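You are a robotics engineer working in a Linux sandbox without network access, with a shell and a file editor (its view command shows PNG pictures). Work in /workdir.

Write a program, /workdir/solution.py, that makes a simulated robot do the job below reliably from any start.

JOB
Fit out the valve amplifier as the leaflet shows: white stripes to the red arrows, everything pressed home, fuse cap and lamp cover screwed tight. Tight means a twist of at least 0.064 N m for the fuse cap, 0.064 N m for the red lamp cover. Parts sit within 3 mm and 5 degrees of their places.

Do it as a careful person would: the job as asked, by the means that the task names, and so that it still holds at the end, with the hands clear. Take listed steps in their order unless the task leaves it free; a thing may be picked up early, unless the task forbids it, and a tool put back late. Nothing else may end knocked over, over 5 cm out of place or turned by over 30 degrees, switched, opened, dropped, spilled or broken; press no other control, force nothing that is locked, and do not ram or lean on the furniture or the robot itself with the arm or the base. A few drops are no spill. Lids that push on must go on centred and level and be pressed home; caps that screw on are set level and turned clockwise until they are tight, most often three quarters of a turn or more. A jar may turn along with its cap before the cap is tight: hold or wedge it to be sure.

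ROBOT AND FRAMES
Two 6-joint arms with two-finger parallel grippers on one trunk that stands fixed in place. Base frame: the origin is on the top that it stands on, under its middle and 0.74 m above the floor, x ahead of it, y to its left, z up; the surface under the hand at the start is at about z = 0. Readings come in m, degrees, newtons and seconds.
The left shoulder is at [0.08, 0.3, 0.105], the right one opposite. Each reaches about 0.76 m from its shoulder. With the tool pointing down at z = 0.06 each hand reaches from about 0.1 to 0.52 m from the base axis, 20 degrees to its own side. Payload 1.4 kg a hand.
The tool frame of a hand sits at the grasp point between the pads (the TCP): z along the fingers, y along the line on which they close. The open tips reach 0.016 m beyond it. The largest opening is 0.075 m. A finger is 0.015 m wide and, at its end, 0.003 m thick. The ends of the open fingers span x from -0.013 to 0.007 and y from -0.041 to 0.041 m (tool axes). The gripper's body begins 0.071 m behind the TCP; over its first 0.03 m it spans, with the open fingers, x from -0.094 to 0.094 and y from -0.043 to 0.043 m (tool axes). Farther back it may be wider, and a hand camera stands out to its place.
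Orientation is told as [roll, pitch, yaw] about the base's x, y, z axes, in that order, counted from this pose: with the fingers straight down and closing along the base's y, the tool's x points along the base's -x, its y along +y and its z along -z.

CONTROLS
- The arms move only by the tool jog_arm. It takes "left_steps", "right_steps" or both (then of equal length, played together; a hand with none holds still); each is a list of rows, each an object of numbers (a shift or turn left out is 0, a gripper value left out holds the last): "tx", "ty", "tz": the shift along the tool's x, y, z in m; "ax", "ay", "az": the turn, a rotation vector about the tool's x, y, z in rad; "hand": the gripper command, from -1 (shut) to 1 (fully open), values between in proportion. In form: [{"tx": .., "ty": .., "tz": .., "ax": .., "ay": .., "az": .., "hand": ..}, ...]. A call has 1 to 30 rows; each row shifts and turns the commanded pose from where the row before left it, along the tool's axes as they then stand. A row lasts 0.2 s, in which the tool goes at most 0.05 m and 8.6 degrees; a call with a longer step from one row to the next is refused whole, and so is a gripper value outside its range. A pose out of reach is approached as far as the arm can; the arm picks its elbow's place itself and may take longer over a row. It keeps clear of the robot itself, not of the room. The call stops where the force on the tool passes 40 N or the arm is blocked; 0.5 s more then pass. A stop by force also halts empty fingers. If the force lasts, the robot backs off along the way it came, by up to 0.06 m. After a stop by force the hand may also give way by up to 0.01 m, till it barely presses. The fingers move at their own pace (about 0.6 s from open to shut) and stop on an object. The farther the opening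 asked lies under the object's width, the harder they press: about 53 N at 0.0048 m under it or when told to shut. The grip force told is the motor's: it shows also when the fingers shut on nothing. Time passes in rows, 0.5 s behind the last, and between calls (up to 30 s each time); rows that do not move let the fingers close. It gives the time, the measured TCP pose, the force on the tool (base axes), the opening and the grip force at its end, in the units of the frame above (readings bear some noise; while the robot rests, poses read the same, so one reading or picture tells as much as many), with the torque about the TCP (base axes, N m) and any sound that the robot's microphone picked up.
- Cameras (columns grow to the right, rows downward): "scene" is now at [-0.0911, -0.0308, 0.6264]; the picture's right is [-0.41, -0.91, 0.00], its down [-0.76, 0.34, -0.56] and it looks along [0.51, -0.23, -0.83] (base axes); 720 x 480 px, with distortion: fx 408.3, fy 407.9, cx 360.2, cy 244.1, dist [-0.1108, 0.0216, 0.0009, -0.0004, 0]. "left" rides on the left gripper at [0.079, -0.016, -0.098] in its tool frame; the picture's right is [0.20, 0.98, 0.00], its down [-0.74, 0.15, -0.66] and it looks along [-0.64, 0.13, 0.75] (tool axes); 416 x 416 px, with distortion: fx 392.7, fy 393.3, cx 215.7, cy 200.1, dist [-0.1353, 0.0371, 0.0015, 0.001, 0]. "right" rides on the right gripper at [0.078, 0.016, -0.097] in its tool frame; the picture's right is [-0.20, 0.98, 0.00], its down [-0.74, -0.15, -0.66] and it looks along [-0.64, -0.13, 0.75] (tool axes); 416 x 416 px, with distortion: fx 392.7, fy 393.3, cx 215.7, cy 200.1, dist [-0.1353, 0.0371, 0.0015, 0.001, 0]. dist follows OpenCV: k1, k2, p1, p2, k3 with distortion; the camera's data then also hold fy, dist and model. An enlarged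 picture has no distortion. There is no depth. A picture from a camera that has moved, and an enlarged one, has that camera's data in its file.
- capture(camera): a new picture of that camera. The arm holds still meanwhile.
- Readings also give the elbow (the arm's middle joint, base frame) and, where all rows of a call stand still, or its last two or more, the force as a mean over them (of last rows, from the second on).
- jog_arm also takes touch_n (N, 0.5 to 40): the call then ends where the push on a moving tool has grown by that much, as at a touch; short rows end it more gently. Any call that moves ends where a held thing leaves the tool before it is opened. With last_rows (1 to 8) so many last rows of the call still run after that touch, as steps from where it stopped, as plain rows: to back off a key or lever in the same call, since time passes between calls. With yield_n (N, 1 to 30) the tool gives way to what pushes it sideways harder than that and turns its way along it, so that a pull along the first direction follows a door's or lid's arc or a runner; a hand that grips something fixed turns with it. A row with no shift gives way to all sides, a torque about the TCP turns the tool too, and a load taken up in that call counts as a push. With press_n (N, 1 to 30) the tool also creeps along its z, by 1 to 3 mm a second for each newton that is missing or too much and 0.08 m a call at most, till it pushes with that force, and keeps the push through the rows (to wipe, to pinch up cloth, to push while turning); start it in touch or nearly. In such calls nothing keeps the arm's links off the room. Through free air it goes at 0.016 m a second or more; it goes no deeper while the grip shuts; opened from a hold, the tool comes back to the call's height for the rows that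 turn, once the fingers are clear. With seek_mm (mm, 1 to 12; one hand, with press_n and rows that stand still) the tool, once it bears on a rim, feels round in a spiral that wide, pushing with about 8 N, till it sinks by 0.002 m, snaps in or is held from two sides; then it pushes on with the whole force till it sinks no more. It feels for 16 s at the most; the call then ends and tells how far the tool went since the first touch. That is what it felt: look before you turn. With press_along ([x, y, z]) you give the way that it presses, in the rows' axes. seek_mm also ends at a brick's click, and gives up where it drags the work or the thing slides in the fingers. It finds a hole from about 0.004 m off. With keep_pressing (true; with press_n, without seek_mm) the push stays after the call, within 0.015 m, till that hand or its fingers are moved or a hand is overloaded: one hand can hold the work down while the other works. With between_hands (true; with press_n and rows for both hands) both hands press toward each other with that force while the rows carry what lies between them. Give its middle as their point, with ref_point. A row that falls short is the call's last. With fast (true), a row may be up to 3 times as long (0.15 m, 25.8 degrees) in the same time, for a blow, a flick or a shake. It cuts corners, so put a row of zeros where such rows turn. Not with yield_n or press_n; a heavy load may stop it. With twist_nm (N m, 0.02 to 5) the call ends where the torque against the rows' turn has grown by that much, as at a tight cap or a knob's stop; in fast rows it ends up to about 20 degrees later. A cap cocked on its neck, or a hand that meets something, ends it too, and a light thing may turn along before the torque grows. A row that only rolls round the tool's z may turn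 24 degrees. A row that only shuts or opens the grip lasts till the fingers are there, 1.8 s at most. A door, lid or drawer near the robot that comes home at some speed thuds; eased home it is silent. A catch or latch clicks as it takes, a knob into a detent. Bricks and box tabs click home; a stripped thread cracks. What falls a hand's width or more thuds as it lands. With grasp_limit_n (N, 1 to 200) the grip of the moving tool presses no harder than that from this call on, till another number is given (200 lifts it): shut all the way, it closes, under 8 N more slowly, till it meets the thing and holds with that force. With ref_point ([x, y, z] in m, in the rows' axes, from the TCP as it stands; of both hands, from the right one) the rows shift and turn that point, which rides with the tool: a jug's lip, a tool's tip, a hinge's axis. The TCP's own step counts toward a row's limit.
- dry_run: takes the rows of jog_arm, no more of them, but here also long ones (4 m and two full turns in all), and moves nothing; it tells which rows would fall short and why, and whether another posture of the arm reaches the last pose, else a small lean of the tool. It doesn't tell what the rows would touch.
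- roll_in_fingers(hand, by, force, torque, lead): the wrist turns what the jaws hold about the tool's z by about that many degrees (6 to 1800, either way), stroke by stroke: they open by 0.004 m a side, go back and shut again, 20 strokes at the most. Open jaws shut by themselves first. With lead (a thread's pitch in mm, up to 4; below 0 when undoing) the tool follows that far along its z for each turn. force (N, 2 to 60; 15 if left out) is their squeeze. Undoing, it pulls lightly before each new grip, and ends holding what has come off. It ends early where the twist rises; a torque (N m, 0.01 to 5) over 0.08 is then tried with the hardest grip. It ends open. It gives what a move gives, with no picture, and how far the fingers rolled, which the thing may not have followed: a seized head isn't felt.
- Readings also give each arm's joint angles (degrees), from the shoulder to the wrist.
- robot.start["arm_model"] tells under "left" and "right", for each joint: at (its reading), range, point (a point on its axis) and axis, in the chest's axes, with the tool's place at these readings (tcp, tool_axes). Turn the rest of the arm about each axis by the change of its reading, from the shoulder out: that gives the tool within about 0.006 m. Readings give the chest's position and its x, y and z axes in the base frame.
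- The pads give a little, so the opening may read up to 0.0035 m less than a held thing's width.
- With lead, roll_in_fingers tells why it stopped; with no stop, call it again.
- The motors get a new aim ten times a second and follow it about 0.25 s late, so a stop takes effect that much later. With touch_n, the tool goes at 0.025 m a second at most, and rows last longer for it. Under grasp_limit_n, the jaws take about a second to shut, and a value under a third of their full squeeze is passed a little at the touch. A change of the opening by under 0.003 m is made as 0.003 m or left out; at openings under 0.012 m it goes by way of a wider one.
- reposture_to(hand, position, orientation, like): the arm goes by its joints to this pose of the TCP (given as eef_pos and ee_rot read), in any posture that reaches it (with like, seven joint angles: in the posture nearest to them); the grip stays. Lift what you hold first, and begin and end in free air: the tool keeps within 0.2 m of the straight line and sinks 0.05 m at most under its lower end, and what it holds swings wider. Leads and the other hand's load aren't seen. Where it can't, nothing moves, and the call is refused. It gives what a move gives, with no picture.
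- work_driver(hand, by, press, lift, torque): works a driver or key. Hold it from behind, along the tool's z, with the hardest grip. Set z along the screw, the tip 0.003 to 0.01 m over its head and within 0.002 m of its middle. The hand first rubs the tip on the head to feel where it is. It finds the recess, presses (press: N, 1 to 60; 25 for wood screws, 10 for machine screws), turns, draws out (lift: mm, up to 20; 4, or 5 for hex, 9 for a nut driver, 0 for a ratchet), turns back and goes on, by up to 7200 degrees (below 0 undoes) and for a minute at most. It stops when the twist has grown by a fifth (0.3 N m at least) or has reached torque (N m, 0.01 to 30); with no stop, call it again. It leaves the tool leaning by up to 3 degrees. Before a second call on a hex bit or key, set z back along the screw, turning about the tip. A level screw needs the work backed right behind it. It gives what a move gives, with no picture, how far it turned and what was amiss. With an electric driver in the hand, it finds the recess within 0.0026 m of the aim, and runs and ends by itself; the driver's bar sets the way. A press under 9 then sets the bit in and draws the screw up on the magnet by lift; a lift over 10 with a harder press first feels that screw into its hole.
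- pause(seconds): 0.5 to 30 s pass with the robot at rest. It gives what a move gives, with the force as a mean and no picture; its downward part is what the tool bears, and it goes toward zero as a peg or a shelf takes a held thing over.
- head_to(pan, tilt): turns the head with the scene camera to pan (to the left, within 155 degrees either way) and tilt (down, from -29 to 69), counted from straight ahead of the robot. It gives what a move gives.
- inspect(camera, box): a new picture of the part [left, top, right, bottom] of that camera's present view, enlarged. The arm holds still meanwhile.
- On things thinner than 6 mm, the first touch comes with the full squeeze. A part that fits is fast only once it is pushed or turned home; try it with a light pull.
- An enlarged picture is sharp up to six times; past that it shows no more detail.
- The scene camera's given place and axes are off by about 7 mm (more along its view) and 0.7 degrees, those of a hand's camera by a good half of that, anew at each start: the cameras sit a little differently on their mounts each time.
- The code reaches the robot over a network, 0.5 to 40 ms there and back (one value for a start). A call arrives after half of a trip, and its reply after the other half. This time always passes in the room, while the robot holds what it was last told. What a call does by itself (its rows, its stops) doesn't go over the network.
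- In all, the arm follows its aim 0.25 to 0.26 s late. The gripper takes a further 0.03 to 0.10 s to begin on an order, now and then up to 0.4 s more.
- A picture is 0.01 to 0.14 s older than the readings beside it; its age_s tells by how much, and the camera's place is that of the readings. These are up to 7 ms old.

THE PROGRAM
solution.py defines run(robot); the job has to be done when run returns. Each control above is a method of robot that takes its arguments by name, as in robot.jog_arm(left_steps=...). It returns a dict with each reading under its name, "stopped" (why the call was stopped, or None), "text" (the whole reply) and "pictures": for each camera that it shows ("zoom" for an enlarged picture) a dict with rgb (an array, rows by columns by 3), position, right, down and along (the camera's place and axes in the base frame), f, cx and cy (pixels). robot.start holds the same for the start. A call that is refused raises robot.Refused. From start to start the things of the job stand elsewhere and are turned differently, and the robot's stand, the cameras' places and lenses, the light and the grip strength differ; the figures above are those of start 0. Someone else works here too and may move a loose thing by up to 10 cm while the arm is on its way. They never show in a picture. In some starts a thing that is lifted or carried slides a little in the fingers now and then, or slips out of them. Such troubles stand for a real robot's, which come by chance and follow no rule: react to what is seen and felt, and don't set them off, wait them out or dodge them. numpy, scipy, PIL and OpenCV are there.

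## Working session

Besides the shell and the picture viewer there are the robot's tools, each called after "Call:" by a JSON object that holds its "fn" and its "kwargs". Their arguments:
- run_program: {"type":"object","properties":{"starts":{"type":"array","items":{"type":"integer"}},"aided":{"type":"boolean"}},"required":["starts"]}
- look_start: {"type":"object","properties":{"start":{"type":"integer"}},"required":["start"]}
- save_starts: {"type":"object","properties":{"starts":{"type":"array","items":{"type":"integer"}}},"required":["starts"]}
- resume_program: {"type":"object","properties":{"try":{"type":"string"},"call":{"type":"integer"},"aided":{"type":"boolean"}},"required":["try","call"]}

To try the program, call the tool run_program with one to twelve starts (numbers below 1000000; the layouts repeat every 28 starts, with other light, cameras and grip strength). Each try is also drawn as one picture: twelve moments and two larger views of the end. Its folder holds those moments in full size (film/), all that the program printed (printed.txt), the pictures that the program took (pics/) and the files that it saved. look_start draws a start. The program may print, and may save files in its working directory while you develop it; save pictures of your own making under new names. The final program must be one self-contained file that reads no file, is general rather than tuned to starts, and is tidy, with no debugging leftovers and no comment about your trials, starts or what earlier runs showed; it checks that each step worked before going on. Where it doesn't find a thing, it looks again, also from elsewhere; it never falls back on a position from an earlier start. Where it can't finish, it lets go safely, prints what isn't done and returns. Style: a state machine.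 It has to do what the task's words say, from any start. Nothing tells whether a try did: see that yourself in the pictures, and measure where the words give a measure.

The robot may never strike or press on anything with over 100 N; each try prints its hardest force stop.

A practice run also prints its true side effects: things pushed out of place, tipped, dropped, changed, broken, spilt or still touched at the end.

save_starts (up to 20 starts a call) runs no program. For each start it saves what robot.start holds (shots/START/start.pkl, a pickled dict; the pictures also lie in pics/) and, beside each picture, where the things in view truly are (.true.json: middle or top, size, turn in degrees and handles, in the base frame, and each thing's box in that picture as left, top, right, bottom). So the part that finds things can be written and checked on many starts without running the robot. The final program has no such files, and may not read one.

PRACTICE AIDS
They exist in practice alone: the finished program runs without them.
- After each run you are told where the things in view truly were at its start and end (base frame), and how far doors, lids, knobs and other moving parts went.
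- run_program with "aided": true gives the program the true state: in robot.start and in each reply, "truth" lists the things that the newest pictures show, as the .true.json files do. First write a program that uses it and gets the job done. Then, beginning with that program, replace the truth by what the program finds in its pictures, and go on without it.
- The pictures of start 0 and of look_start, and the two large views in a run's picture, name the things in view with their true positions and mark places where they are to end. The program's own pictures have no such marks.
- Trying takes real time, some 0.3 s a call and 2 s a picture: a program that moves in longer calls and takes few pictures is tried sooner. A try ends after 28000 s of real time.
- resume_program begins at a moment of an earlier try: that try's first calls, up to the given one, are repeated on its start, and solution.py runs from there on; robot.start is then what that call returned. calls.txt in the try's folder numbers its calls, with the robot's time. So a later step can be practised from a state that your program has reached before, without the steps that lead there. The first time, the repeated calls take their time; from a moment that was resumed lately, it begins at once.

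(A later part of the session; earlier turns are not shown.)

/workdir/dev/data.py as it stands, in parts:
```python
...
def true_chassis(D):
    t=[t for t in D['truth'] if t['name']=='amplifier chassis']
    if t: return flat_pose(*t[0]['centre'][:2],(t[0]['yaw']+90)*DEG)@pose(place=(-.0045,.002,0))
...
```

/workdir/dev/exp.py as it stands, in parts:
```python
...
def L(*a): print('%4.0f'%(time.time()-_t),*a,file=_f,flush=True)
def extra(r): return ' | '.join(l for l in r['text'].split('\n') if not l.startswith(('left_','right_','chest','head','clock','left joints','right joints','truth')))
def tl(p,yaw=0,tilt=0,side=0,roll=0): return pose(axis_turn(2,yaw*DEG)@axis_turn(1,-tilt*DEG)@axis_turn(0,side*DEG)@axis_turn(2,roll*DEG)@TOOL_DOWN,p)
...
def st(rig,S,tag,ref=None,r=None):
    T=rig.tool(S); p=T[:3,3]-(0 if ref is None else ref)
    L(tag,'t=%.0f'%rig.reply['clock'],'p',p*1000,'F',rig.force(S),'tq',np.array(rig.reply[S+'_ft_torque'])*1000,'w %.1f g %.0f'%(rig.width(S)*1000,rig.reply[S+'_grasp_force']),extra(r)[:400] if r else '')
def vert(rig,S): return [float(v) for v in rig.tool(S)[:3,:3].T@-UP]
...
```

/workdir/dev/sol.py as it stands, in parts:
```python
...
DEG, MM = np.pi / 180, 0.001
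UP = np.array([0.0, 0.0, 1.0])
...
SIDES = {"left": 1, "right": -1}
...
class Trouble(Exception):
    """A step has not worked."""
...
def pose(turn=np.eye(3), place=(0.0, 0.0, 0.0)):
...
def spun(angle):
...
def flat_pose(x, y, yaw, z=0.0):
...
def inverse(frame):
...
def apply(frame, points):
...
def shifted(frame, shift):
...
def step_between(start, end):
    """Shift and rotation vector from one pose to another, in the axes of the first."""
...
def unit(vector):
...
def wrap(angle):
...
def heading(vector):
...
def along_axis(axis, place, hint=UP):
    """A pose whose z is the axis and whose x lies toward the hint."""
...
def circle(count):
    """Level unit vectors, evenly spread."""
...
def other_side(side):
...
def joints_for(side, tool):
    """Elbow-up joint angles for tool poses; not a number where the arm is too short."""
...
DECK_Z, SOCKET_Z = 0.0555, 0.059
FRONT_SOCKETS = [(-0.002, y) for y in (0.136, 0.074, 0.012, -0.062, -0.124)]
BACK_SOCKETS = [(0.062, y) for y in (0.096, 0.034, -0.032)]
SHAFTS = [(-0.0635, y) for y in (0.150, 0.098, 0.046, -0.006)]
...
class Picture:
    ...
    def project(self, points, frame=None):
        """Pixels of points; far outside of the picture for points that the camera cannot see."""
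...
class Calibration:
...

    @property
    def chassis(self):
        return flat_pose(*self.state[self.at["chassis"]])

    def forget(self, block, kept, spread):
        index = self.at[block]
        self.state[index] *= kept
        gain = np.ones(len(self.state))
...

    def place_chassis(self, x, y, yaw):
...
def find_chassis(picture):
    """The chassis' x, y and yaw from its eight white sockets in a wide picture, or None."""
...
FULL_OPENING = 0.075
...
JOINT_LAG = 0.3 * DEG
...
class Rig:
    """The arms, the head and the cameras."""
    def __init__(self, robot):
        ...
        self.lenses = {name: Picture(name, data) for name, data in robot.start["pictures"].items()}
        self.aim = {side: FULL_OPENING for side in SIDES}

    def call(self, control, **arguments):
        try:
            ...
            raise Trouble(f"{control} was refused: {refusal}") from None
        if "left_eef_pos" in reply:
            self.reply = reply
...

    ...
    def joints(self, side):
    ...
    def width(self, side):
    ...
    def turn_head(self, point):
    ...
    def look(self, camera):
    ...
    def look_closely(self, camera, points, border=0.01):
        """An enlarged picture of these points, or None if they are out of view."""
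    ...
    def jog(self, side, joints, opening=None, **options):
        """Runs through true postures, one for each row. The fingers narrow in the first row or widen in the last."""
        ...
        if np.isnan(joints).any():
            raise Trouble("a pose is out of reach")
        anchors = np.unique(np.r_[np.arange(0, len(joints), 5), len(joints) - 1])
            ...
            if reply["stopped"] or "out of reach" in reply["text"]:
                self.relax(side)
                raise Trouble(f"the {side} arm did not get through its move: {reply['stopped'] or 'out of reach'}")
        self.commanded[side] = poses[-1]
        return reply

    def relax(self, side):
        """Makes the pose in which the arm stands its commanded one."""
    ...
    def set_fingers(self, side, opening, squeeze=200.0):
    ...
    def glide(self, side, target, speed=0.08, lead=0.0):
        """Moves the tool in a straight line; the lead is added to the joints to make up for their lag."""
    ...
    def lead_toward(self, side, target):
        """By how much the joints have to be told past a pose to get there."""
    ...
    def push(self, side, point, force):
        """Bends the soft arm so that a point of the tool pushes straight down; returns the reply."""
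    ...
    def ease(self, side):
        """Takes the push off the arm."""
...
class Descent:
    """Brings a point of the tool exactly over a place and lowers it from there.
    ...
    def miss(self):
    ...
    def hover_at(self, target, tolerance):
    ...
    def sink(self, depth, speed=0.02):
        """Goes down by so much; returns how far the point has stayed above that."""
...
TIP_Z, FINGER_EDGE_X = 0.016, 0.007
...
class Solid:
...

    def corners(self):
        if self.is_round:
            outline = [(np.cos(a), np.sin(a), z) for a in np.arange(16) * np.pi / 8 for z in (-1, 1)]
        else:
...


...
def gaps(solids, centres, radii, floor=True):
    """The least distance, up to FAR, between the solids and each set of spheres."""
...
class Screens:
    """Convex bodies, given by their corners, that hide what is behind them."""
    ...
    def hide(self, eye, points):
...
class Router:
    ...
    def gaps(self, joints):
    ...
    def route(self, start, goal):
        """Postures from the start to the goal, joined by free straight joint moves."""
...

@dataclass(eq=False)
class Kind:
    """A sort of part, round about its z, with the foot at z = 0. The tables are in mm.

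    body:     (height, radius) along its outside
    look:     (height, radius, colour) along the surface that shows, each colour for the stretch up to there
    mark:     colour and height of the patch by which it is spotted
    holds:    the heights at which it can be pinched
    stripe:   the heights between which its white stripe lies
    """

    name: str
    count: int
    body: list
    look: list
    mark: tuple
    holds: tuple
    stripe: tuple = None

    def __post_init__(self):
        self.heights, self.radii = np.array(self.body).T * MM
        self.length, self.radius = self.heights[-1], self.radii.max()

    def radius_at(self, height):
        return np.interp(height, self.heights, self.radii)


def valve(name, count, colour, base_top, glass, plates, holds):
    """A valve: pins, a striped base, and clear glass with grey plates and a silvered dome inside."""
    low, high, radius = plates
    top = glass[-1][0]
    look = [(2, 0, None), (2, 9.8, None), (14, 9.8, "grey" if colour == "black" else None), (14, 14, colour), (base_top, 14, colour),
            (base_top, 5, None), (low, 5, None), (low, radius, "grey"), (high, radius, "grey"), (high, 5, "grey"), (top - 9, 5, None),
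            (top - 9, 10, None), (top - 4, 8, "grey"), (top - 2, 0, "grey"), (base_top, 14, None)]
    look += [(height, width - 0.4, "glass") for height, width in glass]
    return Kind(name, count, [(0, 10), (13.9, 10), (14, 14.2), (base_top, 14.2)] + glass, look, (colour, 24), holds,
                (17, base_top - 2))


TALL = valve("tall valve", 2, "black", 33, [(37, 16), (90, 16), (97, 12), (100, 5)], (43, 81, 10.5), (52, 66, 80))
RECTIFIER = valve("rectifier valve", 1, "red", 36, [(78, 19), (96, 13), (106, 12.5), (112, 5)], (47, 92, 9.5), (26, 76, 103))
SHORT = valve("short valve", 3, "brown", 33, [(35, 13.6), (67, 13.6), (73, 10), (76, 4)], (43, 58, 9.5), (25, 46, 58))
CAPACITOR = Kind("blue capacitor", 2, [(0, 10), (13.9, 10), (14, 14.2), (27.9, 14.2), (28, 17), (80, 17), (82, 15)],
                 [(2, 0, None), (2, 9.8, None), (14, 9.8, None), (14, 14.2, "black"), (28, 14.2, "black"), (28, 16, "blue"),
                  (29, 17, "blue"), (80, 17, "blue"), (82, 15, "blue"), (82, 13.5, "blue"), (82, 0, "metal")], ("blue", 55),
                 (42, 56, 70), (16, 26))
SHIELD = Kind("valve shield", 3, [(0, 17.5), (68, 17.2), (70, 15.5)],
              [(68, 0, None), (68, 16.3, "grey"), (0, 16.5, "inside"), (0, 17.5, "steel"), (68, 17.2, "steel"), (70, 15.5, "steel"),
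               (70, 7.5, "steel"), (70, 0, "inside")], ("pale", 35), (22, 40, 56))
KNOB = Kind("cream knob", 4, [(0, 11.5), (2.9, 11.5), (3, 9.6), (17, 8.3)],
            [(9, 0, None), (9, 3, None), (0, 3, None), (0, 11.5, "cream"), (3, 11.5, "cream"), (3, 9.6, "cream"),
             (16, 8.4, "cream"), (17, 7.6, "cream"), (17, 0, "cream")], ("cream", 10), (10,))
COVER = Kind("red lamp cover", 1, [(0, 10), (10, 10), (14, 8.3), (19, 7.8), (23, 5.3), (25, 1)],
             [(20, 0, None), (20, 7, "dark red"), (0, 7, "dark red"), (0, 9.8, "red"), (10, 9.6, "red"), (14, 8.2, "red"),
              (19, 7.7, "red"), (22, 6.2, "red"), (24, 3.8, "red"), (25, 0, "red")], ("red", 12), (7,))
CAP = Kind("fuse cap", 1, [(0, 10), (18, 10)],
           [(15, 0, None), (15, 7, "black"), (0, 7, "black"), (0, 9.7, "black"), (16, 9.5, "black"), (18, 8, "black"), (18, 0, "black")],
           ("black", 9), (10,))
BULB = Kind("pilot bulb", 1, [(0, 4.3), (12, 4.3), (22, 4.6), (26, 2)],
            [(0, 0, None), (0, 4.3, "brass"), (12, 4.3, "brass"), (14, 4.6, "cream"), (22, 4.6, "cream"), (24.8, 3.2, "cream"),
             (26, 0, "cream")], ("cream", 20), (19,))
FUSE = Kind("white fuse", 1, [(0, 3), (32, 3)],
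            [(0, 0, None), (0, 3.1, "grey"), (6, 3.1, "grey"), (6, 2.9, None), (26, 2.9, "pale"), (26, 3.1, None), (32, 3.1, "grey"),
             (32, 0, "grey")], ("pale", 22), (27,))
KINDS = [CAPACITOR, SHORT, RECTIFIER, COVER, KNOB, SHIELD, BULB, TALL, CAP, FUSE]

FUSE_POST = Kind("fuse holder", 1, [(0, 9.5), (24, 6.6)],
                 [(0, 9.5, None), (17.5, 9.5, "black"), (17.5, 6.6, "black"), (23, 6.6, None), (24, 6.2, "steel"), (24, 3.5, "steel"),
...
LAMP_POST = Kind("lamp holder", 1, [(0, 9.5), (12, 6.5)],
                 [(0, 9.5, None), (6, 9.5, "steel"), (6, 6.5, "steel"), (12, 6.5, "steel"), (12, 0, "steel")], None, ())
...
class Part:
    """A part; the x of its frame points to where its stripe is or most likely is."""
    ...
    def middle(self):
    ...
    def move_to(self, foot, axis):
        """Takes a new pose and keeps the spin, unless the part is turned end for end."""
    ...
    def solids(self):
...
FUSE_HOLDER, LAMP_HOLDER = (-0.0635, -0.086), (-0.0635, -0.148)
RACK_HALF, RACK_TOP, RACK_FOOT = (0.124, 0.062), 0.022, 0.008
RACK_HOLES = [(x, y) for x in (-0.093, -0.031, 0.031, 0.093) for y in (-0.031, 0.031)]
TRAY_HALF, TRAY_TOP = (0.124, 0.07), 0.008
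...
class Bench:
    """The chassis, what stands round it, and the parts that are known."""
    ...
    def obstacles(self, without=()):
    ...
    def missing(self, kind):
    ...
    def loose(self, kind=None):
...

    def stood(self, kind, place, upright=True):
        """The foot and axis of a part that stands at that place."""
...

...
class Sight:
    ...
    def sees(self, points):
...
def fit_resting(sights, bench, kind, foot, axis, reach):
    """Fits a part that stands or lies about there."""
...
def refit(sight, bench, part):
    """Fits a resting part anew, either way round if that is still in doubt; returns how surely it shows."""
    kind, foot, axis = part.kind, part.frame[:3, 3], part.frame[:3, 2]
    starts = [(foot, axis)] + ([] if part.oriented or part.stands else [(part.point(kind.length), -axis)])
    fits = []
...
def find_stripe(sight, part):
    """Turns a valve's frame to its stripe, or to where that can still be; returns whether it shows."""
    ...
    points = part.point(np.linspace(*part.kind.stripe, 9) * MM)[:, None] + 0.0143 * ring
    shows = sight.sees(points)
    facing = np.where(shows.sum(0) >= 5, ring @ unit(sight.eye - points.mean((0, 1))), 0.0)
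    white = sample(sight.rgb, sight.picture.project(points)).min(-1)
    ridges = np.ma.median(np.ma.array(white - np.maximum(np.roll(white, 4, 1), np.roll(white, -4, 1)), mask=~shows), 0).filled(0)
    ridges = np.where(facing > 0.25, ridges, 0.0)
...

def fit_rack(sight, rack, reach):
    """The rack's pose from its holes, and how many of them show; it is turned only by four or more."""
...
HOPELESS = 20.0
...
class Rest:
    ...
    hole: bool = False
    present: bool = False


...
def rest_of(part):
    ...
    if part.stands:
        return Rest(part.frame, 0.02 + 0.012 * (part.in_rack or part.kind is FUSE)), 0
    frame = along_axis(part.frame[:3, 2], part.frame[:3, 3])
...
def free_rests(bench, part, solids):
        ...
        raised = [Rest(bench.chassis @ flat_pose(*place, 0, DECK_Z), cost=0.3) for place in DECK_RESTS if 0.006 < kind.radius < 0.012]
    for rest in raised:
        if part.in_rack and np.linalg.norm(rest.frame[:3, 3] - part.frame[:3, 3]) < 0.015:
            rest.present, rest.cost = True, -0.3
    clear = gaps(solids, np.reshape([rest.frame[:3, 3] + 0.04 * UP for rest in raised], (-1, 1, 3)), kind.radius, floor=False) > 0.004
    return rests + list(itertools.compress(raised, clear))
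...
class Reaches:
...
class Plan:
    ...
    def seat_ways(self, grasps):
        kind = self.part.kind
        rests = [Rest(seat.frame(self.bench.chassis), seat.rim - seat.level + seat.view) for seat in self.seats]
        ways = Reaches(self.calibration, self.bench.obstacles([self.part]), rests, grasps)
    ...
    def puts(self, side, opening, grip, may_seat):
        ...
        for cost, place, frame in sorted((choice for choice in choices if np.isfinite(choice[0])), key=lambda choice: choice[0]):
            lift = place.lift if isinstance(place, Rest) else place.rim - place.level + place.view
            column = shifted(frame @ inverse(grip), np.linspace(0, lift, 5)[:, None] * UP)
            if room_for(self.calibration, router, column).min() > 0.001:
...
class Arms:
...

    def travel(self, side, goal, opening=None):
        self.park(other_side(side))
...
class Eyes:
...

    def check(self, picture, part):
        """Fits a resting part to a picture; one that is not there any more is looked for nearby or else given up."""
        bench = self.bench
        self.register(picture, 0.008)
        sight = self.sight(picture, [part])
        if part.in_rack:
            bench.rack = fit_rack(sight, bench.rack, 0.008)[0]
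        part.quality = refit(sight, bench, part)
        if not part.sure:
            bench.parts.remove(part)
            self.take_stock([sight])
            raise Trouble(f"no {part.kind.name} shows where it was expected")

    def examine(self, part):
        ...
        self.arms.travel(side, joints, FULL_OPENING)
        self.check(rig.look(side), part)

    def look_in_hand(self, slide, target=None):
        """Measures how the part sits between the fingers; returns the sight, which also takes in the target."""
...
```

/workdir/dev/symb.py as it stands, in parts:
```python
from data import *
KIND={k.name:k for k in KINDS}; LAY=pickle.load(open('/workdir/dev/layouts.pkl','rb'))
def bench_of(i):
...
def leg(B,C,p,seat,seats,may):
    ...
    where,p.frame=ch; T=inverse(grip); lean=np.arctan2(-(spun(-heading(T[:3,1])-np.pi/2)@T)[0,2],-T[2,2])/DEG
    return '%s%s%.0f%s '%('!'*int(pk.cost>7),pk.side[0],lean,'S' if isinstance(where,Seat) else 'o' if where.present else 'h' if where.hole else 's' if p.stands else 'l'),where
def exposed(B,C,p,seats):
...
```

```bash
cd /workdir; python3 - <<'E'
import re
def sub(f,a,b,n=1):
    s=open(f).read(); assert a in s,(f,a); open(f,'w').write(s.replace(a,b,n))
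# fuse in its stand
sub('src/50_parts.py','FUSE_POST = Kind(','''FUSE_IN_STAND = Kind("fuse in its stand", 1, [(0, 9), (12, 9), (12.1, 3), (32, 3)],
                     [(0, 9, None), (12, 9, "dark"), (12, 4, "dark"), (12, 2.9, None), (26, 2.9, "pale"), (26, 3.1, None),
                      (32, 3.1, "grey"), (32, 0, "grey")], None, ())
FUSE_POST = Kind(''')
s=open('src/50_parts.py').read().replace('"dark red"','"dark"'); open('src/50_parts.py','w').write(s)
s=open('src/60_vision.py').read().replace('"dark red"','"dark"'); open('src/60_vision.py','w').write(s)
sub('src/50_parts.py','''    def corners(self):
        return np.concatenate([solid.corners() for solid in self.solids()])
''','''    @property
    def in_stand(self):
        return self.kind is FUSE and self.stands and abs(self.frame[2, 3] - TRAY_TOP) < 0.003

    def corners(self):
        return np.concatenate([solid.corners() for solid in self.solids()])
''')
sub('src/60_vision.py','''    kind, foot, axis = part.kind, part.frame[:3, 3], part.frame[:3, 2]
    starts =''','''    kind, foot, axis = FUSE_IN_STAND if part.in_stand else part.kind, part.frame[:3, 3], part.frame[:3, 2]
    starts =''')
# capacitor's can hides part of its stripe
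sub('src/60_vision.py','''    shows = sight.sees(points)
    facing = np.where(shows.sum(0) >= 5,''','''    shows = sight.sees(points)
    if part.kind is CAPACITOR:
        shows &= ~Screens([part.solids()[1].corners()]).hide(sight.eye, points)
    facing = np.where(shows.sum(0) >= 4,''')
# no turning in place
sub('src/70_plan.py','''    for rest in raised:
        if part.in_rack and np.linalg.norm(rest.frame[:3, 3] - part.frame[:3, 3]) < 0.015:
            rest.present, rest.cost = True, -0.3
''','')
sub('src/70_plan.py','    present: bool = False\n','')
sub('src/70_plan.py','(part.in_rack or part.kind is FUSE)','(part.in_rack or part.in_stand)')
sub('dev/symb.py',"'o' if where.present else ","")
# sounds and stops
sub('src/30_rig.py','''        self.aim = {side: FULL_OPENING for side in SIDES}
''','''        self.aim = {side: FULL_OPENING for side in SIDES}
        self.heard = ""
''')
sub('src/30_rig.py','''        if "left_eef_pos" in reply:''','''        self.heard += "".join(line for line in reply["text"].splitlines() if line.startswith("heard"))
        if "left_eef_pos" in reply:''')
sub('src/30_rig.py','''                self.relax(side)
                raise Trouble''','''                self.relax(side)
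                if "twist" in (reply["stopped"] or ""):
                    return reply
                raise Trouble''')
# seats
s=open('src/50_parts.py').read()
i=s.index('@dataclass(eq=False)\nclass Seat')
s=s[:i]+'''@dataclass(eq=False)
class Seat:
    """A place on the chassis, in the leaflet's step.

    A part's foot meets it at the rim, finds its way in from as far off as the play, and is home at the level,
    under that push (N). The camera sees both best when the foot is as high as the view over the rim.
    """

    step: int
    kind: Kind
    place: tuple
    level: float
    rim: float
    play: float
    push: float
    view: float = 0.012
    holder: Kind = None
    done: bool = False
    setbacks: int = 0

    @property
    def lift(self):
        return self.rim - self.level + self.view

    def frame(self, chassis):
        return chassis @ flat_pose(*self.place, np.pi, self.level)


def leaflet_seats():
    sockets = [(2, TALL, BACK_SOCKETS[0]), (2, TALL, BACK_SOCKETS[1]), (2, RECTIFIER, BACK_SOCKETS[2])]
    sockets += [(3, CAPACITOR, place) for place in FRONT_SOCKETS[3:]] + [(4, SHORT, place) for place in FRONT_SOCKETS[:3]]
    seats = [Seat(step, kind, place, 0.045, SOCKET_Z, 0.002, 24) for step, kind, place in sockets]
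    seats += [Seat(5, SHIELD, place, 0.057, 0.045 + SHORT.length, 0.002, 20) for place in FRONT_SOCKETS[:3]]
    seats += [Seat(6, FUSE, FUSE_HOLDER, 0.058, 0.0795, 0.0005, 5, 0.018, FUSE_POST),
              Seat(6, BULB, LAMP_HOLDER, 0.057, 0.0675, 0.0007, 5, 0.022, LAMP_POST),
              Seat(7, CAP, FUSE_HOLDER, 0.078, 0.09, 0.0007, 4, 0.018, FUSE_POST),
              Seat(7, COVER, LAMP_HOLDER, 0.066, 0.083, 0.0007, 4, 0.018, LAMP_POST)]
    return seats + [Seat(8, KNOB, place, 0.059, 0.0685, 0.001, 20) for place in SHAFTS]
'''
open('src/50_parts.py','w').write(s)
sub('src/70_plan.py','seat.frame(self.bench.chassis), seat.rim - seat.level + seat.view)','seat.frame(self.bench.chassis), seat.lift)')
sub('src/70_plan.py','''            lift = place.lift if isinstance(place, Rest) else place.rim - place.level + place.view
            column = shifted(frame @ inverse(grip), np.linspace(0, lift, 5)[:, None] * UP)''','''            column = shifted(frame @ inverse(grip), np.linspace(0, place.lift, 5)[:, None] * UP)''')
# look in hand
s=open('src/80_eyes.py').read()
i=s.index('    def look_in_hand')
s=s[:i]+'''    def look_in_hand(self, slide, target=None, level=None):
        """Measures how the part sits between the fingers, with its foot on the level if that is known.

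        Returns the sight, which also takes in the target.
        """
        arms, rig, part = self.arms, self.rig, self.arms.held
        arms.follow()
        picture = rig.look(arms.side)
        if target is not None:
            self.register(picture, 0.006)
        tool = arms.follow()
        if part.kind.length < 0.05:
            picture = rig.look_closely(arms.side, np.vstack([part.corners()] + ([] if target is None else [target])), 0.012) or picture
        sight = self.sight(picture, [part])
        self.agreement = fit_held([sight], part, tool, slide)
        if level is not None:
            ray = part.frame[:3, 3] - sight.eye
            part.frame = shifted(part.frame, ray * (level - part.frame[2, 3]) / ray[2])
        self.stripe_shows = bool(part.kind.stripe) and find_stripe(sight, part)
        arms.grip = inverse(tool) @ part.frame
        sight.screens = self.screens(arms.side, fixtures=[])
        return sight
'''
open('src/80_eyes.py','w').write(s)
E
cat > src/85_hands.py <<'E'


# ----------------------------------------------------------------------------
# Taking parts, putting them down and fitting them
# ----------------------------------------------------------------------------

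GENTLE_SQUEEZE, FULL_SQUEEZE = 20.0, 200.0
HOLE_PLAY = 0.0008
TIGHT_TWIST, MOST_TURNS = 0.15, 3


def pinched(kind, grip):
    """How a part sits in the tool's frame once the pads have centred it and squared it up."""
    foot, axis = grip[:3, 3], grip[:3, 2].copy()
    crosswise = abs(axis[1]) < 0.6
    height = np.clip((np.array([0, 0, TIP_Z - 0.005]) - foot) @ axis, 0, kind.length) if crosswise else kind.length / 2
    pinch = (foot + height * axis) * (1, 0, 1)
    axis = unit(axis * (1, not crosswise, 1))
    return along_axis(axis, pinch - height * axis, grip[:3, 0]), height


def search_pattern(play):
    """Offsets in widening rings, so close that a hole with that play cannot be missed."""
    return np.concatenate([np.zeros((3, 3))] + [1.5 * play * ring * circle(6 * ring) for ring in (1, 2)])


class Hands:
    """The work of the hand that holds a part."""

    def __init__(self, rig, bench, arms, eyes):
        self.rig, self.bench, self.arms, self.eyes = rig, bench, arms, eyes
        self.opening, self.width = FULL_OPENING, 0.0

    def settle_at(self, tool, speed=0.06, tolerance=0.0015):
        """Glides to a pose and makes up for what the arm stays short of it."""
        rig, side = self.rig, self.arms.side
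        lead = rig.lead_toward(side, tool)
        rig.glide(side, tool, speed, lead)
        if np.linalg.norm(rig.tool(side)[:3, 3] - tool[:3, 3]) > tolerance:
            rig.glide(side, tool, speed, np.clip(lead + joints_for(side, tool) - rig.joints(side), -3 * JOINT_LAG, 3 * JOINT_LAG))

    def squeeze(self, kind):
        self.rig.set_fingers(self.arms.side, 0.0, GENTLE_SQUEEZE if kind.length < 0.05 and kind is not KNOB else FULL_SQUEEZE)

    def take(self, part, pick):
        rig, arms, side = self.rig, self.arms, pick.side
        self.opening = pick.opening
        if abs(rig.aim[side] - pick.opening) > 0.002:
            rig.set_fingers(side, pick.opening)
        rig.glide(side, shifted(pick.tool, 0.7 * pick.way))
        self.settle_at(pick.tool)
        self.squeeze(part.kind)
        grip, height = pinched(part.kind, inverse(rig.tool(side)) @ part.frame)
        self.width = rig.width(side)
        if not part.kind.radius_at(height) < self.width < pick.opening - 0.003:
            raise Trouble(f"the fingers did not close on the {part.kind.name}")
        arms.held, arms.grip = part, grip

    def holds(self):
        return self.arms.held is not None and self.rig.width(self.arms.side) > 0.6 * self.width

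    def make_sure_of_hold(self):
        if not self.holds():
            raise Trouble(f"the {self.arms.held.kind.name} has slipped out of the fingers")

    def lift(self, straight):
        """Draws the part straight up by so much, or else takes the best way into the clear."""
        rig, side = self.rig, self.arms.side
        tool = rig.tool(side)
        way = straight * UP if straight else way_off(rig.calibration, self.arms.router(side, self.width), tool, HOVER)[0]
        rig.glide(side, shifted(tool, way), 0.06)
        self.arms.follow()
        self.make_sure_of_hold()

    def let_go(self):
        rig, arms, part = self.rig, self.arms, self.arms.held
        rig.ease(arms.side)
        rig.set_fingers(arms.side, self.opening)
        arms.held = None
        self.back_off(part)

    def back_off(self, part):
        rig, side = self.rig, self.arms.side
        tool = rig.tool(side)
        way, _ = way_from(rig.calibration, self.bench, part, side, self.opening, tool)
        rig.glide(side, shifted(tool, way))

    def aim(self, place, frame, slide, level=None):
        """Looks at the held part and its place; returns the pose in which it is to end there."""
        bench, part, foot = self.bench, self.arms.held, frame[:3, 3]
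        self.make_sure_of_hold()
        if isinstance(place, Rest):
            sight = self.eyes.look_in_hand(slide, level=level)
            if place.hole:
                bench.rack = fit_rack(sight, bench.rack, 0.008)[0]
                foot = bench.hole_near(foot)
        else:
            post = np.array([*foot[:2], DECK_Z])
            sight = self.eyes.look_in_hand(slide, post + 0.01 * np.vstack([circle(4), 2.5 * UP]), level)
            if place.holder:
                foot = foot + self.eyes.find_holder(sight, place.holder, post) - post
        keyed = isinstance(place, Seat) and part.kind.stripe
        return along_axis(frame[:3, 2], foot, (frame if keyed else part.frame)[:3, 0])

    def line_up(self, place, frame):
        """Moves the part until it shows right over its place; returns the pose in which it is to end."""
        rig, arms = self.rig, self.arms
        for slide in (0.004, 0.002, 0.002):
            frame = self.aim(place, frame, slide)
            column = shifted(frame @ inverse(arms.grip), np.linspace(place.lift, 0, 4)[:, None] * UP)
            step = step_between(rig.tool(arms.side), column[0])
            room = room_for(rig.calibration, empty_hand(arms.side, self.width, self.bench.obstacles([arms.held])), column)
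            if room.min() < 0 or np.linalg.norm(step[3:]) > 30 * DEG:
                raise Trouble(f"the {arms.held.kind.name} sits too differently in the fingers")
            if np.linalg.norm(step[:3]) < 0.005 and np.linalg.norm(step[3:]) < 5 * DEG:
                break
            rig.glide(arms.side, column[0])
        return frame

    def feed_in(self, place, frame, rim, play):
        """Feels for the way past a rim in light touches, then lowers the part to its pose."""
        rig, arms, descent, clearance = self.rig, self.arms, None, 0.004
        for attempt, offset in enumerate(search_pattern(play)):
            above = shifted(frame, offset + (rim + clearance - frame[2, 3]) * UP) @ inverse(arms.grip)
            descent = descent or Descent(rig, arms.side, arms.grip[:3, 3], above)
            descent.hover_at(above, play / 2)
            if descent.sink(clearance + 0.005) < 0.0022 and descent.sink(rim - 0.005 - frame[2, 3], 0.04) < 0.004:
                return
            if attempt < 2:
                frame, clearance = self.aim(place, frame, 0.002, rim), 0.002
                descent.point = arms.grip[:3, 3]
        raise Trouble(f"the {arms.held.kind.name} does not go in")

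    def put_down(self, rest, frame):
        arms, part = self.arms, self.arms.held
        frame = self.line_up(rest, frame)
        if rest.hole:
            self.feed_in(rest, frame, RACK_TOP, HOLE_PLAY)
        else:
            self.settle_at(shifted(frame, -0.0015 * UP) @ inverse(arms.grip), 0.04, 0.004)
        self.make_sure_of_hold()
        arms.follow()
        part.move_to(frame[:3, 3], frame[:3, 2])
        self.let_go()

    def press_home(self, seat):
        """Pushes until the part snaps in, if it is one that does, and has come down to its level."""
        rig, arms = self.rig, self.arms
        for force in seat.push + np.array([0, 4, 8]):
            rig.push(arms.side, arms.grip[:3, 3], force)
            self.make_sure_of_hold()
            arms.follow()
            if "snap" in rig.heard if seat.push > 10 else arms.held.frame[2, 3] < seat.level + 0.003:
                return
        raise Trouble(f"the {arms.held.kind.name} does not go home")

    def insert(self, seat, frame):
        part = self.arms.held
        frame = self.line_up(seat, frame)
        if part.kind.stripe and not part.stripe_seen:
            raise Trouble(f"the stripe of the {part.kind.name} does not show")
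        self.rig.heard = ""
        self.feed_in(seat, frame, seat.rim, seat.play)
        self.press_home(seat)
        return frame

    def screw_tight(self, seat):
        """Turns a cap clockwise, in strokes as long as the arm has room for, until it resists."""
        rig, arms, side, part = self.rig, self.arms, self.arms.side, self.arms.held
        rig.ease(side)
        tool = arms.follow()
        axis, spins = pose(place=part.frame[:3, 3]), np.arange(-30, 31) * 8 * DEG
        tools = axis @ spun(spins) @ inverse(axis) @ tool
        tight_spots = np.flatnonzero(room_for(rig.calibration, empty_hand(side, self.opening, self.bench.obstacles([part])), tools) < 0.002)
        first, last = tight_spots[tight_spots < 30].max(initial=-1) + 1, tight_spots[tight_spots > 30].min(initial=61) - 1
        if last - first < 4:
            raise Trouble(f"there is no room to turn the {part.kind.name}")
        at, turned = 30, 0.0
        while turned < MOST_TURNS * 2 * np.pi:
            if at > first:
                stroke = joints_for(side, shifted(tools[first:at][::-1], -0.003 * UP))
                if rig.jog(side, stroke, twist_nm=TIGHT_TWIST)["stopped"]:
                    return
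                turned += spins[at] - spins[first]
            rig.set_fingers(side, self.opening)
            rig.jog(side, joints_for(side, np.concatenate([tools[first + 1:last:2], tools[[last, last]]])), fast=True)
            self.squeeze(part.kind)
            self.make_sure_of_hold()
            at = last
        raise Trouble(f"the {part.kind.name} does not get tight")
E
cat > src/90_job.py <<'E'


# ----------------------------------------------------------------------------
# The job
# ----------------------------------------------------------------------------

MOST_SETBACKS, MOST_SETBACKS_OF_SEAT, MOST_LEGS = 40, 8, 90


class State(enum.Enum):
    """Each state is worked by the job's method of that name, which returns the next state."""

    PREPARE = "prepare"
    SURVEY = "survey"
    SEARCH = "search"
    CHOOSE = "choose"
    APPROACH = "approach"
    GRASP = "grasp"
    CARRY = "carry"
    SET_DOWN = "set_down"
    INSERT = "insert"
    FASTEN = "fasten"
    CONFIRM = "confirm"
    RECOVER = "recover"
    FINISH = "finish"
    DONE = "done"


class Job:
    def __init__(self, robot):
        self.rig, self.seats = Rig(robot), leaflet_seats()
        self.bench = self.arms = self.eyes = self.hands = None
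        self.seat = self.plan = self.pick = self.place = self.frame = None
        self.may_seat, self.calibrated, self.failed_in = False, False, None
        self.setbacks = self.legs = 0

    def run(self):
        state = State.PREPARE
        while state is not State.DONE:
            try:
                state = getattr(self, state.value)()
            except Trouble as trouble:
                print(f"{state.value}: {trouble}")
                self.setbacks += 1
                self.failed_in = self.failed_in if state is State.RECOVER else state
                state = State.RECOVER if self.setbacks < MOST_SETBACKS else State.FINISH

    @property
    def part(self):
        return self.plan.part

    def future_solids(self, seats):
        return [solid for seat in seats if not seat.done for solid in Part(seat.kind, seat.frame(self.bench.chassis)).solids()]

    def plan_for(self, part, seat):
        return Plan(self.rig.calibration, self.bench, part, [seat], self.future_solids(self.seats))

    # Getting to know the bench

    def prepare(self):
        rig = self.rig
        place = find_chassis(rig.lenses["scene"])
        for y in (0.0, -0.3, 0.3):
            place = place or find_chassis(rig.turn_head(np.array([0.35, y, 0.0])))
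        if place is None:
            print("The chassis is nowhere to be seen.")
            return State.FINISH
        rig.calibration.place_chassis(*place)
        self.bench = Bench(rig.calibration.chassis)
        self.arms = Arms(rig, self.bench)
        self.eyes = Eyes(rig, self.bench, self.arms)
        self.hands = Hands(rig, self.bench, self.arms, self.eyes)
        self.arms.park_both()
        self.eyes.calibrate()
        self.calibrated = True
        return State.SURVEY

    def survey(self):
        self.arms.park_both()
        self.eyes.survey()
        return State.SEARCH

    def search(self):
        wanted = any(self.bench.missing(seat.kind) for seat in self.seats if not seat.done)
        return State.SEARCH if wanted and self.eyes.search() else State.CHOOSE

    # Choosing what to do next

    def choose(self):
        open_seats = [seat for seat in self.seats if not seat.done]
        due = [seat for seat in open_seats if seat.step == open_seats[0].step and seat.setbacks < MOST_SETBACKS_OF_SEAT]
        if not due or self.legs > MOST_LEGS:
            return State.FINISH
        self.seat = min(due, key=lambda seat: seat.setbacks // 2)
        for part in self.bench.loose():
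            if part.sure and not part.safe and self.gets_shut_in(part) and self.move_aside(part):
                return State.APPROACH
        parts = self.bench.loose(self.seat.kind)
        if not parts:
            self.seat.setbacks += 3
            return State.SURVEY
        choices = []
        for part in parts:
            plan = self.plan_for(part, self.seat)
            pick = plan.pick(True, self.arms.postures())
            if pick and pick.cost < HOPELESS:
                choices.append((pick.cost + part.setbacks + 5 * (not part.sure), plan, pick))
        if choices:
            _, self.plan, self.pick = min(choices, key=lambda choice: choice[0])
            self.may_seat = True
            return State.APPROACH
        self.seat.setbacks += 1
        near = [(min(np.linalg.norm(other.middle - part.middle) for part in parts), other) for other in self.bench.loose()]
        for distance, other in sorted(near, key=lambda entry: entry[0]):
            if 0 < distance < 0.12 and self.move_aside(other):
                return State.APPROACH
        return State.CHOOSE

    def gets_shut_in(self, part):
        """Whether the parts that are fitted before this one would leave no good hold on it; it is asked only once."""
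        own = [seat for seat in self.seats if seat.kind is part.kind and not seat.done]
        part.safe = True
        if not own:
            return False
        before = self.future_solids([seat for seat in self.seats if seat.step <= own[0].step and own != [seat]])
        if gaps(before, part.middle[None] + 0.05 * UP, 0.09, floor=False) > 0.05:
            return False
        ways = Reaches(self.rig.calibration, self.bench.obstacles([part]) + before, [rest_of(part)[0]], grasps_of(part.kind), 0.3)
        return ways.cost.min(initial=np.inf) > 1.1

    def move_aside(self, part):
        """Plans to bring a part to a good rest before its turn; returns whether that can be done."""
        self.plan = self.plan_for(part, next(seat for seat in self.seats if seat.kind is part.kind and not seat.done))
        self.may_seat = False
        self.pick = self.plan.pick(False, self.arms.postures())
        return self.pick is not None and self.pick.cost < HOPELESS

    # One leg of a part's way

    def approach(self):
        """Looks at the part from just short of the hold, until the best hold is the one that the hand is at."""
        rig, arms, part = self.rig, self.arms, self.part
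        self.legs += 1
        for _ in range(4):
            if part.kind is SHIELD and not part.oriented:
                self.eyes.examine(part)
            else:
                hover = shifted(self.pick.tool, self.pick.way)
                arms.travel(self.pick.side, joints_for(self.pick.side, hover), self.pick.opening)
                self.eyes.check(part)
            self.pick = self.plan.pick(self.may_seat, arms.postures())
            if self.pick is None:
                raise Trouble(f"there is no hold on the {part.kind.name}")
            step = step_between(rig.tool(arms.side), shifted(self.pick.tool, self.pick.way))
            if self.pick.side == arms.side and np.linalg.norm(step[:3]) < 0.02 and np.linalg.norm(step[3:]) < 20 * DEG:
                return State.GRASP
        raise Trouble(f"no hold on the {part.kind.name} stays good")

    def grasp(self):
        straight = 0.025 * (self.part.in_rack or self.part.in_stand)
        self.hands.take(self.part, self.pick)
        self.hands.lift(straight)
        self.eyes.look_in_hand(0.003)
        return State.CARRY

    def carry(self):
        arms = self.arms
        for self.place, self.frame in itertools.islice(self.plan.puts(arms.side, self.pick.opening, arms.grip, self.may_seat), 8):
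            goal = joints_for(arms.side, shifted(self.frame, self.place.lift * UP) @ inverse(arms.grip))
            if arms.can_reach(goal):
                arms.travel(arms.side, goal)
                return State.SET_DOWN if isinstance(self.place, Rest) else State.INSERT
        raise Trouble(f"there is no place for the {self.part.kind.name} as it is held")

    def set_down(self):
        self.hands.put_down(self.place, self.frame)
        return State.CHOOSE

    def insert(self):
        self.frame = self.hands.insert(self.seat, self.frame)
        return State.FASTEN if self.seat.kind in (CAP, COVER) else State.CONFIRM

    def fasten(self):
        self.hands.screw_tight(self.seat)
        return State.CONFIRM

    def confirm(self):
        self.part.frame = self.frame
        self.hands.let_go()
        self.eyes.confirm(self.part)
        self.part.fitted = self.seat.done = True
        return State.CHOOSE

    # When something has not worked

    def recover(self):
        rig, arms, hands = self.rig, self.arms, self.hands
        if not self.calibrated:
            return State.PREPARE if self.setbacks < 3 else State.FINISH
        if self.failed_in in (State.SURVEY, State.SEARCH, State.CHOOSE):
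            return State.CHOOSE
        self.part.setbacks += 1
        self.seat.setbacks += self.may_seat
        if hands.holds():
            if self.failed_in in (State.SET_DOWN, State.INSERT, State.FASTEN):
                arms.follow()
                hands.lift(max(self.frame[2, 3] + self.place.lift - self.part.frame[2, 3], 0.002))
            self.may_seat &= self.part.setbacks % 2 == 1
            self.eyes.look_in_hand(0.004)
            return State.CARRY
        if arms.held:
            self.bench.parts.remove(arms.held)
            arms.held = None
        if self.failed_in is not State.APPROACH:
            rig.set_fingers(arms.side, hands.opening)
            hands.back_off(self.part)
        lost = self.part not in self.bench.parts and self.bench.missing(self.part.kind)
        return State.SURVEY if lost else State.CHOOSE

    def finish(self):
        try:
            if self.hands and self.hands.holds():
                self.may_seat = False
                self.carry()
                self.set_down()
            if self.arms:
                self.arms.park_both()
        except Trouble as trouble:
            print(f"finish: {trouble}")
        for seat in self.seats:
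            if not seat.done:
                print(f"Not done: step {seat.step}, a {seat.kind.name}.")
        return State.DONE


def run(robot):
    Job(robot).run()
E
python3 - <<'E'
def sub(f,a,b,n=1):
    s=open(f).read(); assert a in s,(f,a); open(f,'w').write(s.replace(a,b,n))
f='/workdir/src/80_eyes.py'
sub(f,'''    def travel(self''','''    def park_both(self):
        for side in (self.side, other_side(self.side)):
            self.park(side)

    def can_reach(self, goal):
        try:
            self.router(self.side, self.rig.width(self.side)).route(self.rig.joints(self.side), goal)
        except Trouble:
            return False
        return True

    def travel(self''')
sub(f,'''    def check(self, picture, part):
        """Fits a resting part to a picture; one that is not there any more is looked for nearby or else given up."""
        bench = self.bench
        self.register(picture, 0.008)
        sight = self.sight(picture, [part])
        if part.in_rack:
            bench.rack = fit_rack(sight, bench.rack, 0.008)[0]
        part.quality = refit(sight, bench, part)
        if not part.sure:
            bench.parts.remove(part)
            self.take_stock([sight])
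''','''    def check(self, part):
        """Fits a resting part to the hand's picture; one that is not there any more is looked for nearby or else given up."""
        bench, picture = self.bench, self.rig.look(self.arms.side)
        self.register(picture, 0.008)
        sight = self.sight(picture, [part])
        if part.in_rack:
            bench.rack = fit_rack(sight, bench.rack, 0.008)[0]
        part.quality = refit(sight, bench, part)
        if not part.sure:
            bench.parts.remove(part)
            self.take_stock([sight])
''')
sub(f,'self.check(rig.look(side), part)','self.check(part)')
s=open(f).read()
s+='''
    def find_holder(self, sight, kind, place):
        """Where the foot of a holder on the deck shows."""
        foot, _ = fit_resting([sight], self.bench, kind, place, UP, 0.002)
        return foot

    def confirm(self, part):
        """Makes sure that a part has stayed in its seat."""
        picture = self.rig.look(self.arms.side)
        self.register(picture, 0.006)
'''
open(f,'w').write(s)
sub('/workdir/src/50_parts.py','''    def stood(self''','''    def hole_near(self, point):
        """The bottom of the rack's nearest hole."""
        holes = apply(self.rack, np.insert(RACK_HOLES, 2, RACK_FOOT, axis=1))
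        return holes[np.argmin(np.linalg.norm(holes - point, axis=1))]

    def stood(self''')
E
cat > dev/wrap.py <<'E'
"""Dev harness: logs states, saves annotated pictures and a record of looks."""
import sys,time,pickle,warnings,traceback,os; sys.path.insert(0,'/workdir/dev'); warnings.simplefilter('ignore')
import sol
from sol import *
np.set_printoptions(precision=1,suppress=True,linewidth=220)
_f=open('log.txt','w'); _t=time.time(); J=[None]; TR=[[]]; TC=[None]; N=[0]
def L(*a): print('%4.0f'%(J[0].rig.reply['clock'] if J[0] else 0),*a,file=_f,flush=True)
def extra(r): return ' | '.join(l for l in r['text'].split('\n') if not l.startswith(('left_','right_','chest','head','clock','left joints','right joints','truth')))
def around(obj,name,after=None,before=None):
    f=getattr(obj,name)
    def g(*a,**k):
        s=before(*a,**k) if before else None
        r=f(*a,**k)
        if after: after(r,s,*a,**k)
        return r
    setattr(obj,name,g)
def ch(p): return apply(inverse(J[0].bench.chassis),p)*1000
def truth_of(part):
    if TC[0] is None or J[0].bench is None: return None
    G=J[0].bench.chassis@inverse(TC[0]); T=[(apply(G,t['centre']),t) for t in TR[0] if t['name']==part.kind.name and 'centre' in t]
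    if not T: return None
    c,t=min(T,key=lambda e:np.linalg.norm(e[0]-part.middle)); return c,wrap(t.get('yaw',0)*DEG+heading(G[:3,0])),t.get('tilt')
def vs(part):
    t=truth_of(part)
    return '' if t is None else 'err %s tyaw %.0f/%.0f ttilt %s'%((part.middle-t[0])*1000,t[1]/DEG,heading(part.frame[:3,0 if part.stands else 2])/DEG,t[2])
def line(im,p,pts,col,closed=False):
    px=p.project(pts)
    if px.min()>-3000: cv2.polylines(im,[np.round((px*2+.5)*16).astype(np.int32)],closed,col,1,cv2.LINE_AA,4)
def outline(im,p,kind,frame,col):
    for h in (0,kind.length) if not kind.stripe else (.002,.014,.033,kind.length):
        line(im,p,apply(frame,kind.radius_at(h)*circle(24)+h*UP),col,True)
    if kind.stripe: line(im,p,apply(frame,[(.0143,0,.012),(.0143,0,.016)]),(0,0,255))
def shot(tag,sight,part,**k):
    N[0]+=1; p=sight.picture; im=cv2.resize(p.rgb[...,::-1].copy(),None,fx=2,fy=2,interpolation=cv2.INTER_CUBIC)
    outline(im,p,part.kind,part.frame,(0,255,0)); cv2.putText(im,'%d %s %s'%(N[0],tag,part.kind.name),(5,22),0,.7,(0,255,255),2)
    os.makedirs('m',exist_ok=True); cv2.imwrite('m/%03d.jpg'%N[0],im); rig=J[0].rig; B=J[0].bench
    d=dict(p.__dict__); d['rgb']=cv2.imencode('.png',p.rgb)[1]
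    pickle.dump(dict(tag=tag,pic=d,kind=part.kind.name,frame=part.frame,truth=truth_of(part),gains=J[0].eyes.gains[p.camera],joints={s:rig.joints(s) for s in SIDES},width={s:rig.width(s) for s in SIDES},
      chassis=B.chassis,rack=B.rack,tray=B.tray,leaflet=B.leaflet,parts=[(q.kind.name,q.frame,q.quality,q.fitted) for q in B.parts if q is not part],**k),open('m/%03d.pkl'%N[0],'wb'))
    return '#%d'%N[0]
def harness(robot,steps=None,kinds=None):
    job=Job(robot); J[0]=job; rig=job.rig
    if steps:
        for s in job.seats: s.done=s.step not in steps or bool(kinds and s.kind not in kinds)
    def called(r,s,control,**k):
        if 'truth' in r and control in('capture','inspect'):
            TR[0]=r['truth']
            for t in r['truth']:
                if t['name']=='amplifier chassis': TC[0]=flat_pose(*t['centre'][:2],(t['yaw']+90)*DEG)@pose(place=(-.0045,.002,0))
        if r.get('stopped') or 'heard' in r['text'] or 'out of reach' in r['text']: L('   !',control,extra(r)[:300])
    around(rig,'call',called)
    for st in State:
        if st is State.DONE: continue
        def make(st,f):
            def g():
                t=time.process_time()
                try: r=f()
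                except Trouble as e: L('TROUBLE in',st.value,':',e); raise
                B=job.bench; x=''
                if st in(State.SURVEY,State.SEARCH): x=str([(k.name,int(B.missing(k))) for k in KINDS if B.missing(k)])+' unseen %d'%len(job.eyes.unseen)
                if st is State.CHOOSE and r is State.APPROACH: x='=== %s at %s stands %d may_seat %d cost %.1f %s'%(job.part.kind.name,ch(job.part.middle),job.part.stands,job.may_seat,job.pick.cost,job.pick.side)
                if st is State.CARRY: x='-> %s %s'%('SEAT' if isinstance(job.place,Seat) else 'hole' if job.place.hole else 'stand' if job.frame[2,2]>.8 else 'lay',ch(job.frame[:3,3]))+' toolz %s'%(rig.tool(job.arms.side)[:3,2]*100)
                L(st.value,'cpu %.1f'%(time.process_time()-t),x); return r
            return g
        setattr(job,st.value,make(st,getattr(job,st.value)))
    def refitted(r,s,sight,bench,part):
        if sight.picture.camera!='scene': L('   check',shot('check',sight,part,prior=s),'q %.2f'%r,'moved',(part.frame[:3,3]-s[:3,3])*1000,'stripe',int(part.stripe_seen),'or',int(part.oriented),vs(part))
    around(sol,'refit',refitted,lambda sight,bench,part:part.frame.copy())
    def looked(r,s,eyes,slide,target=None,level=None):
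        part=eyes.arms.held; d=step_between(s,eyes.arms.grip)
        L('   inhand',shot('hand',r,part,prior=rig.tool(eyes.arms.side)@s,slide=slide,level=level),'a %.2f'%eyes.agreement,'stripe',int(eyes.stripe_shows),'d',d[:3]*1000,d[3:]/DEG,'foot',ch(part.frame[:3,3]),vs(part))
    around(Eyes,'look_in_hand',looked,lambda eyes,*a,**k:eyes.arms.grip.copy())
    around(Eyes,'find_holder',lambda r,s,eyes,sight,kind,place:L('   holder',ch(r),'d',(r-place)*1000))
    def racked(r,s,sight,rack,reach):
        if sight.picture.camera!='scene': L('   rack n',r[1],'d',(r[0][:2,3]-rack[:2,3])*1000,'%.1f'%(heading((inverse(rack)@r[0])[:3,0])/DEG))
    around(sol,'fit_rack',racked)
    around(Descent,'sink',lambda r,s,d,depth,*a:L('   sink %.1f from'%(depth*1000),s,'miss',d.miss()*1000,'at',ch(apply(rig.tool(d.side),d.point)),'F',rig.force(d.side)),lambda d,*a:d.miss()*1000)
    around(rig,'push',lambda r,s,side,point,force:L('   push',force,'foot',ch(apply(rig.tool(side),point)),'F',rig.force(side)))
    around(Hands,'take',lambda r,s,h,part,pick:L('   take w %.1f'%(h.width*1000),'miss',step_between(pick.tool,rig.tool(pick.side))[:3]*1000,'F',rig.force(pick.side),'g',rig.reply[pick.side+'_grasp_force']))
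    def confirmed(r,s,eyes,part): L('   CONFIRM',shot('confirm',eyes.sight(rig.lenses[eyes.arms.side],[part]),part),part.kind.name,vs(part))
    around(Eyes,'confirm',confirmed)
    return job
def go(job):
    try: job.run()
    except Exception: L(traceback.format_exc()); print('CRASH')
    L('END real %.0f cpu %.0f'%(time.time()-_t,time.process_time()))
E
cat > dev/w_all.py <<'E'
import sys; sys.path.insert(0,'/workdir/dev')
from wrap import *
def run(robot): go(harness(robot))
E
cat > dev/w_sub.py <<'E'
import sys; sys.path.insert(0,'/workdir/dev')
from wrap import *
def run(robot):
    sol.MOST_SETBACKS=5
    go(harness(robot,steps=(2,)))
E
./build.sh dev/w_sub.py; python3 -c "
import sys; sys.path.insert(0,'dev'); import sol"; rm -f log.txt
```

```text
(no output)
```

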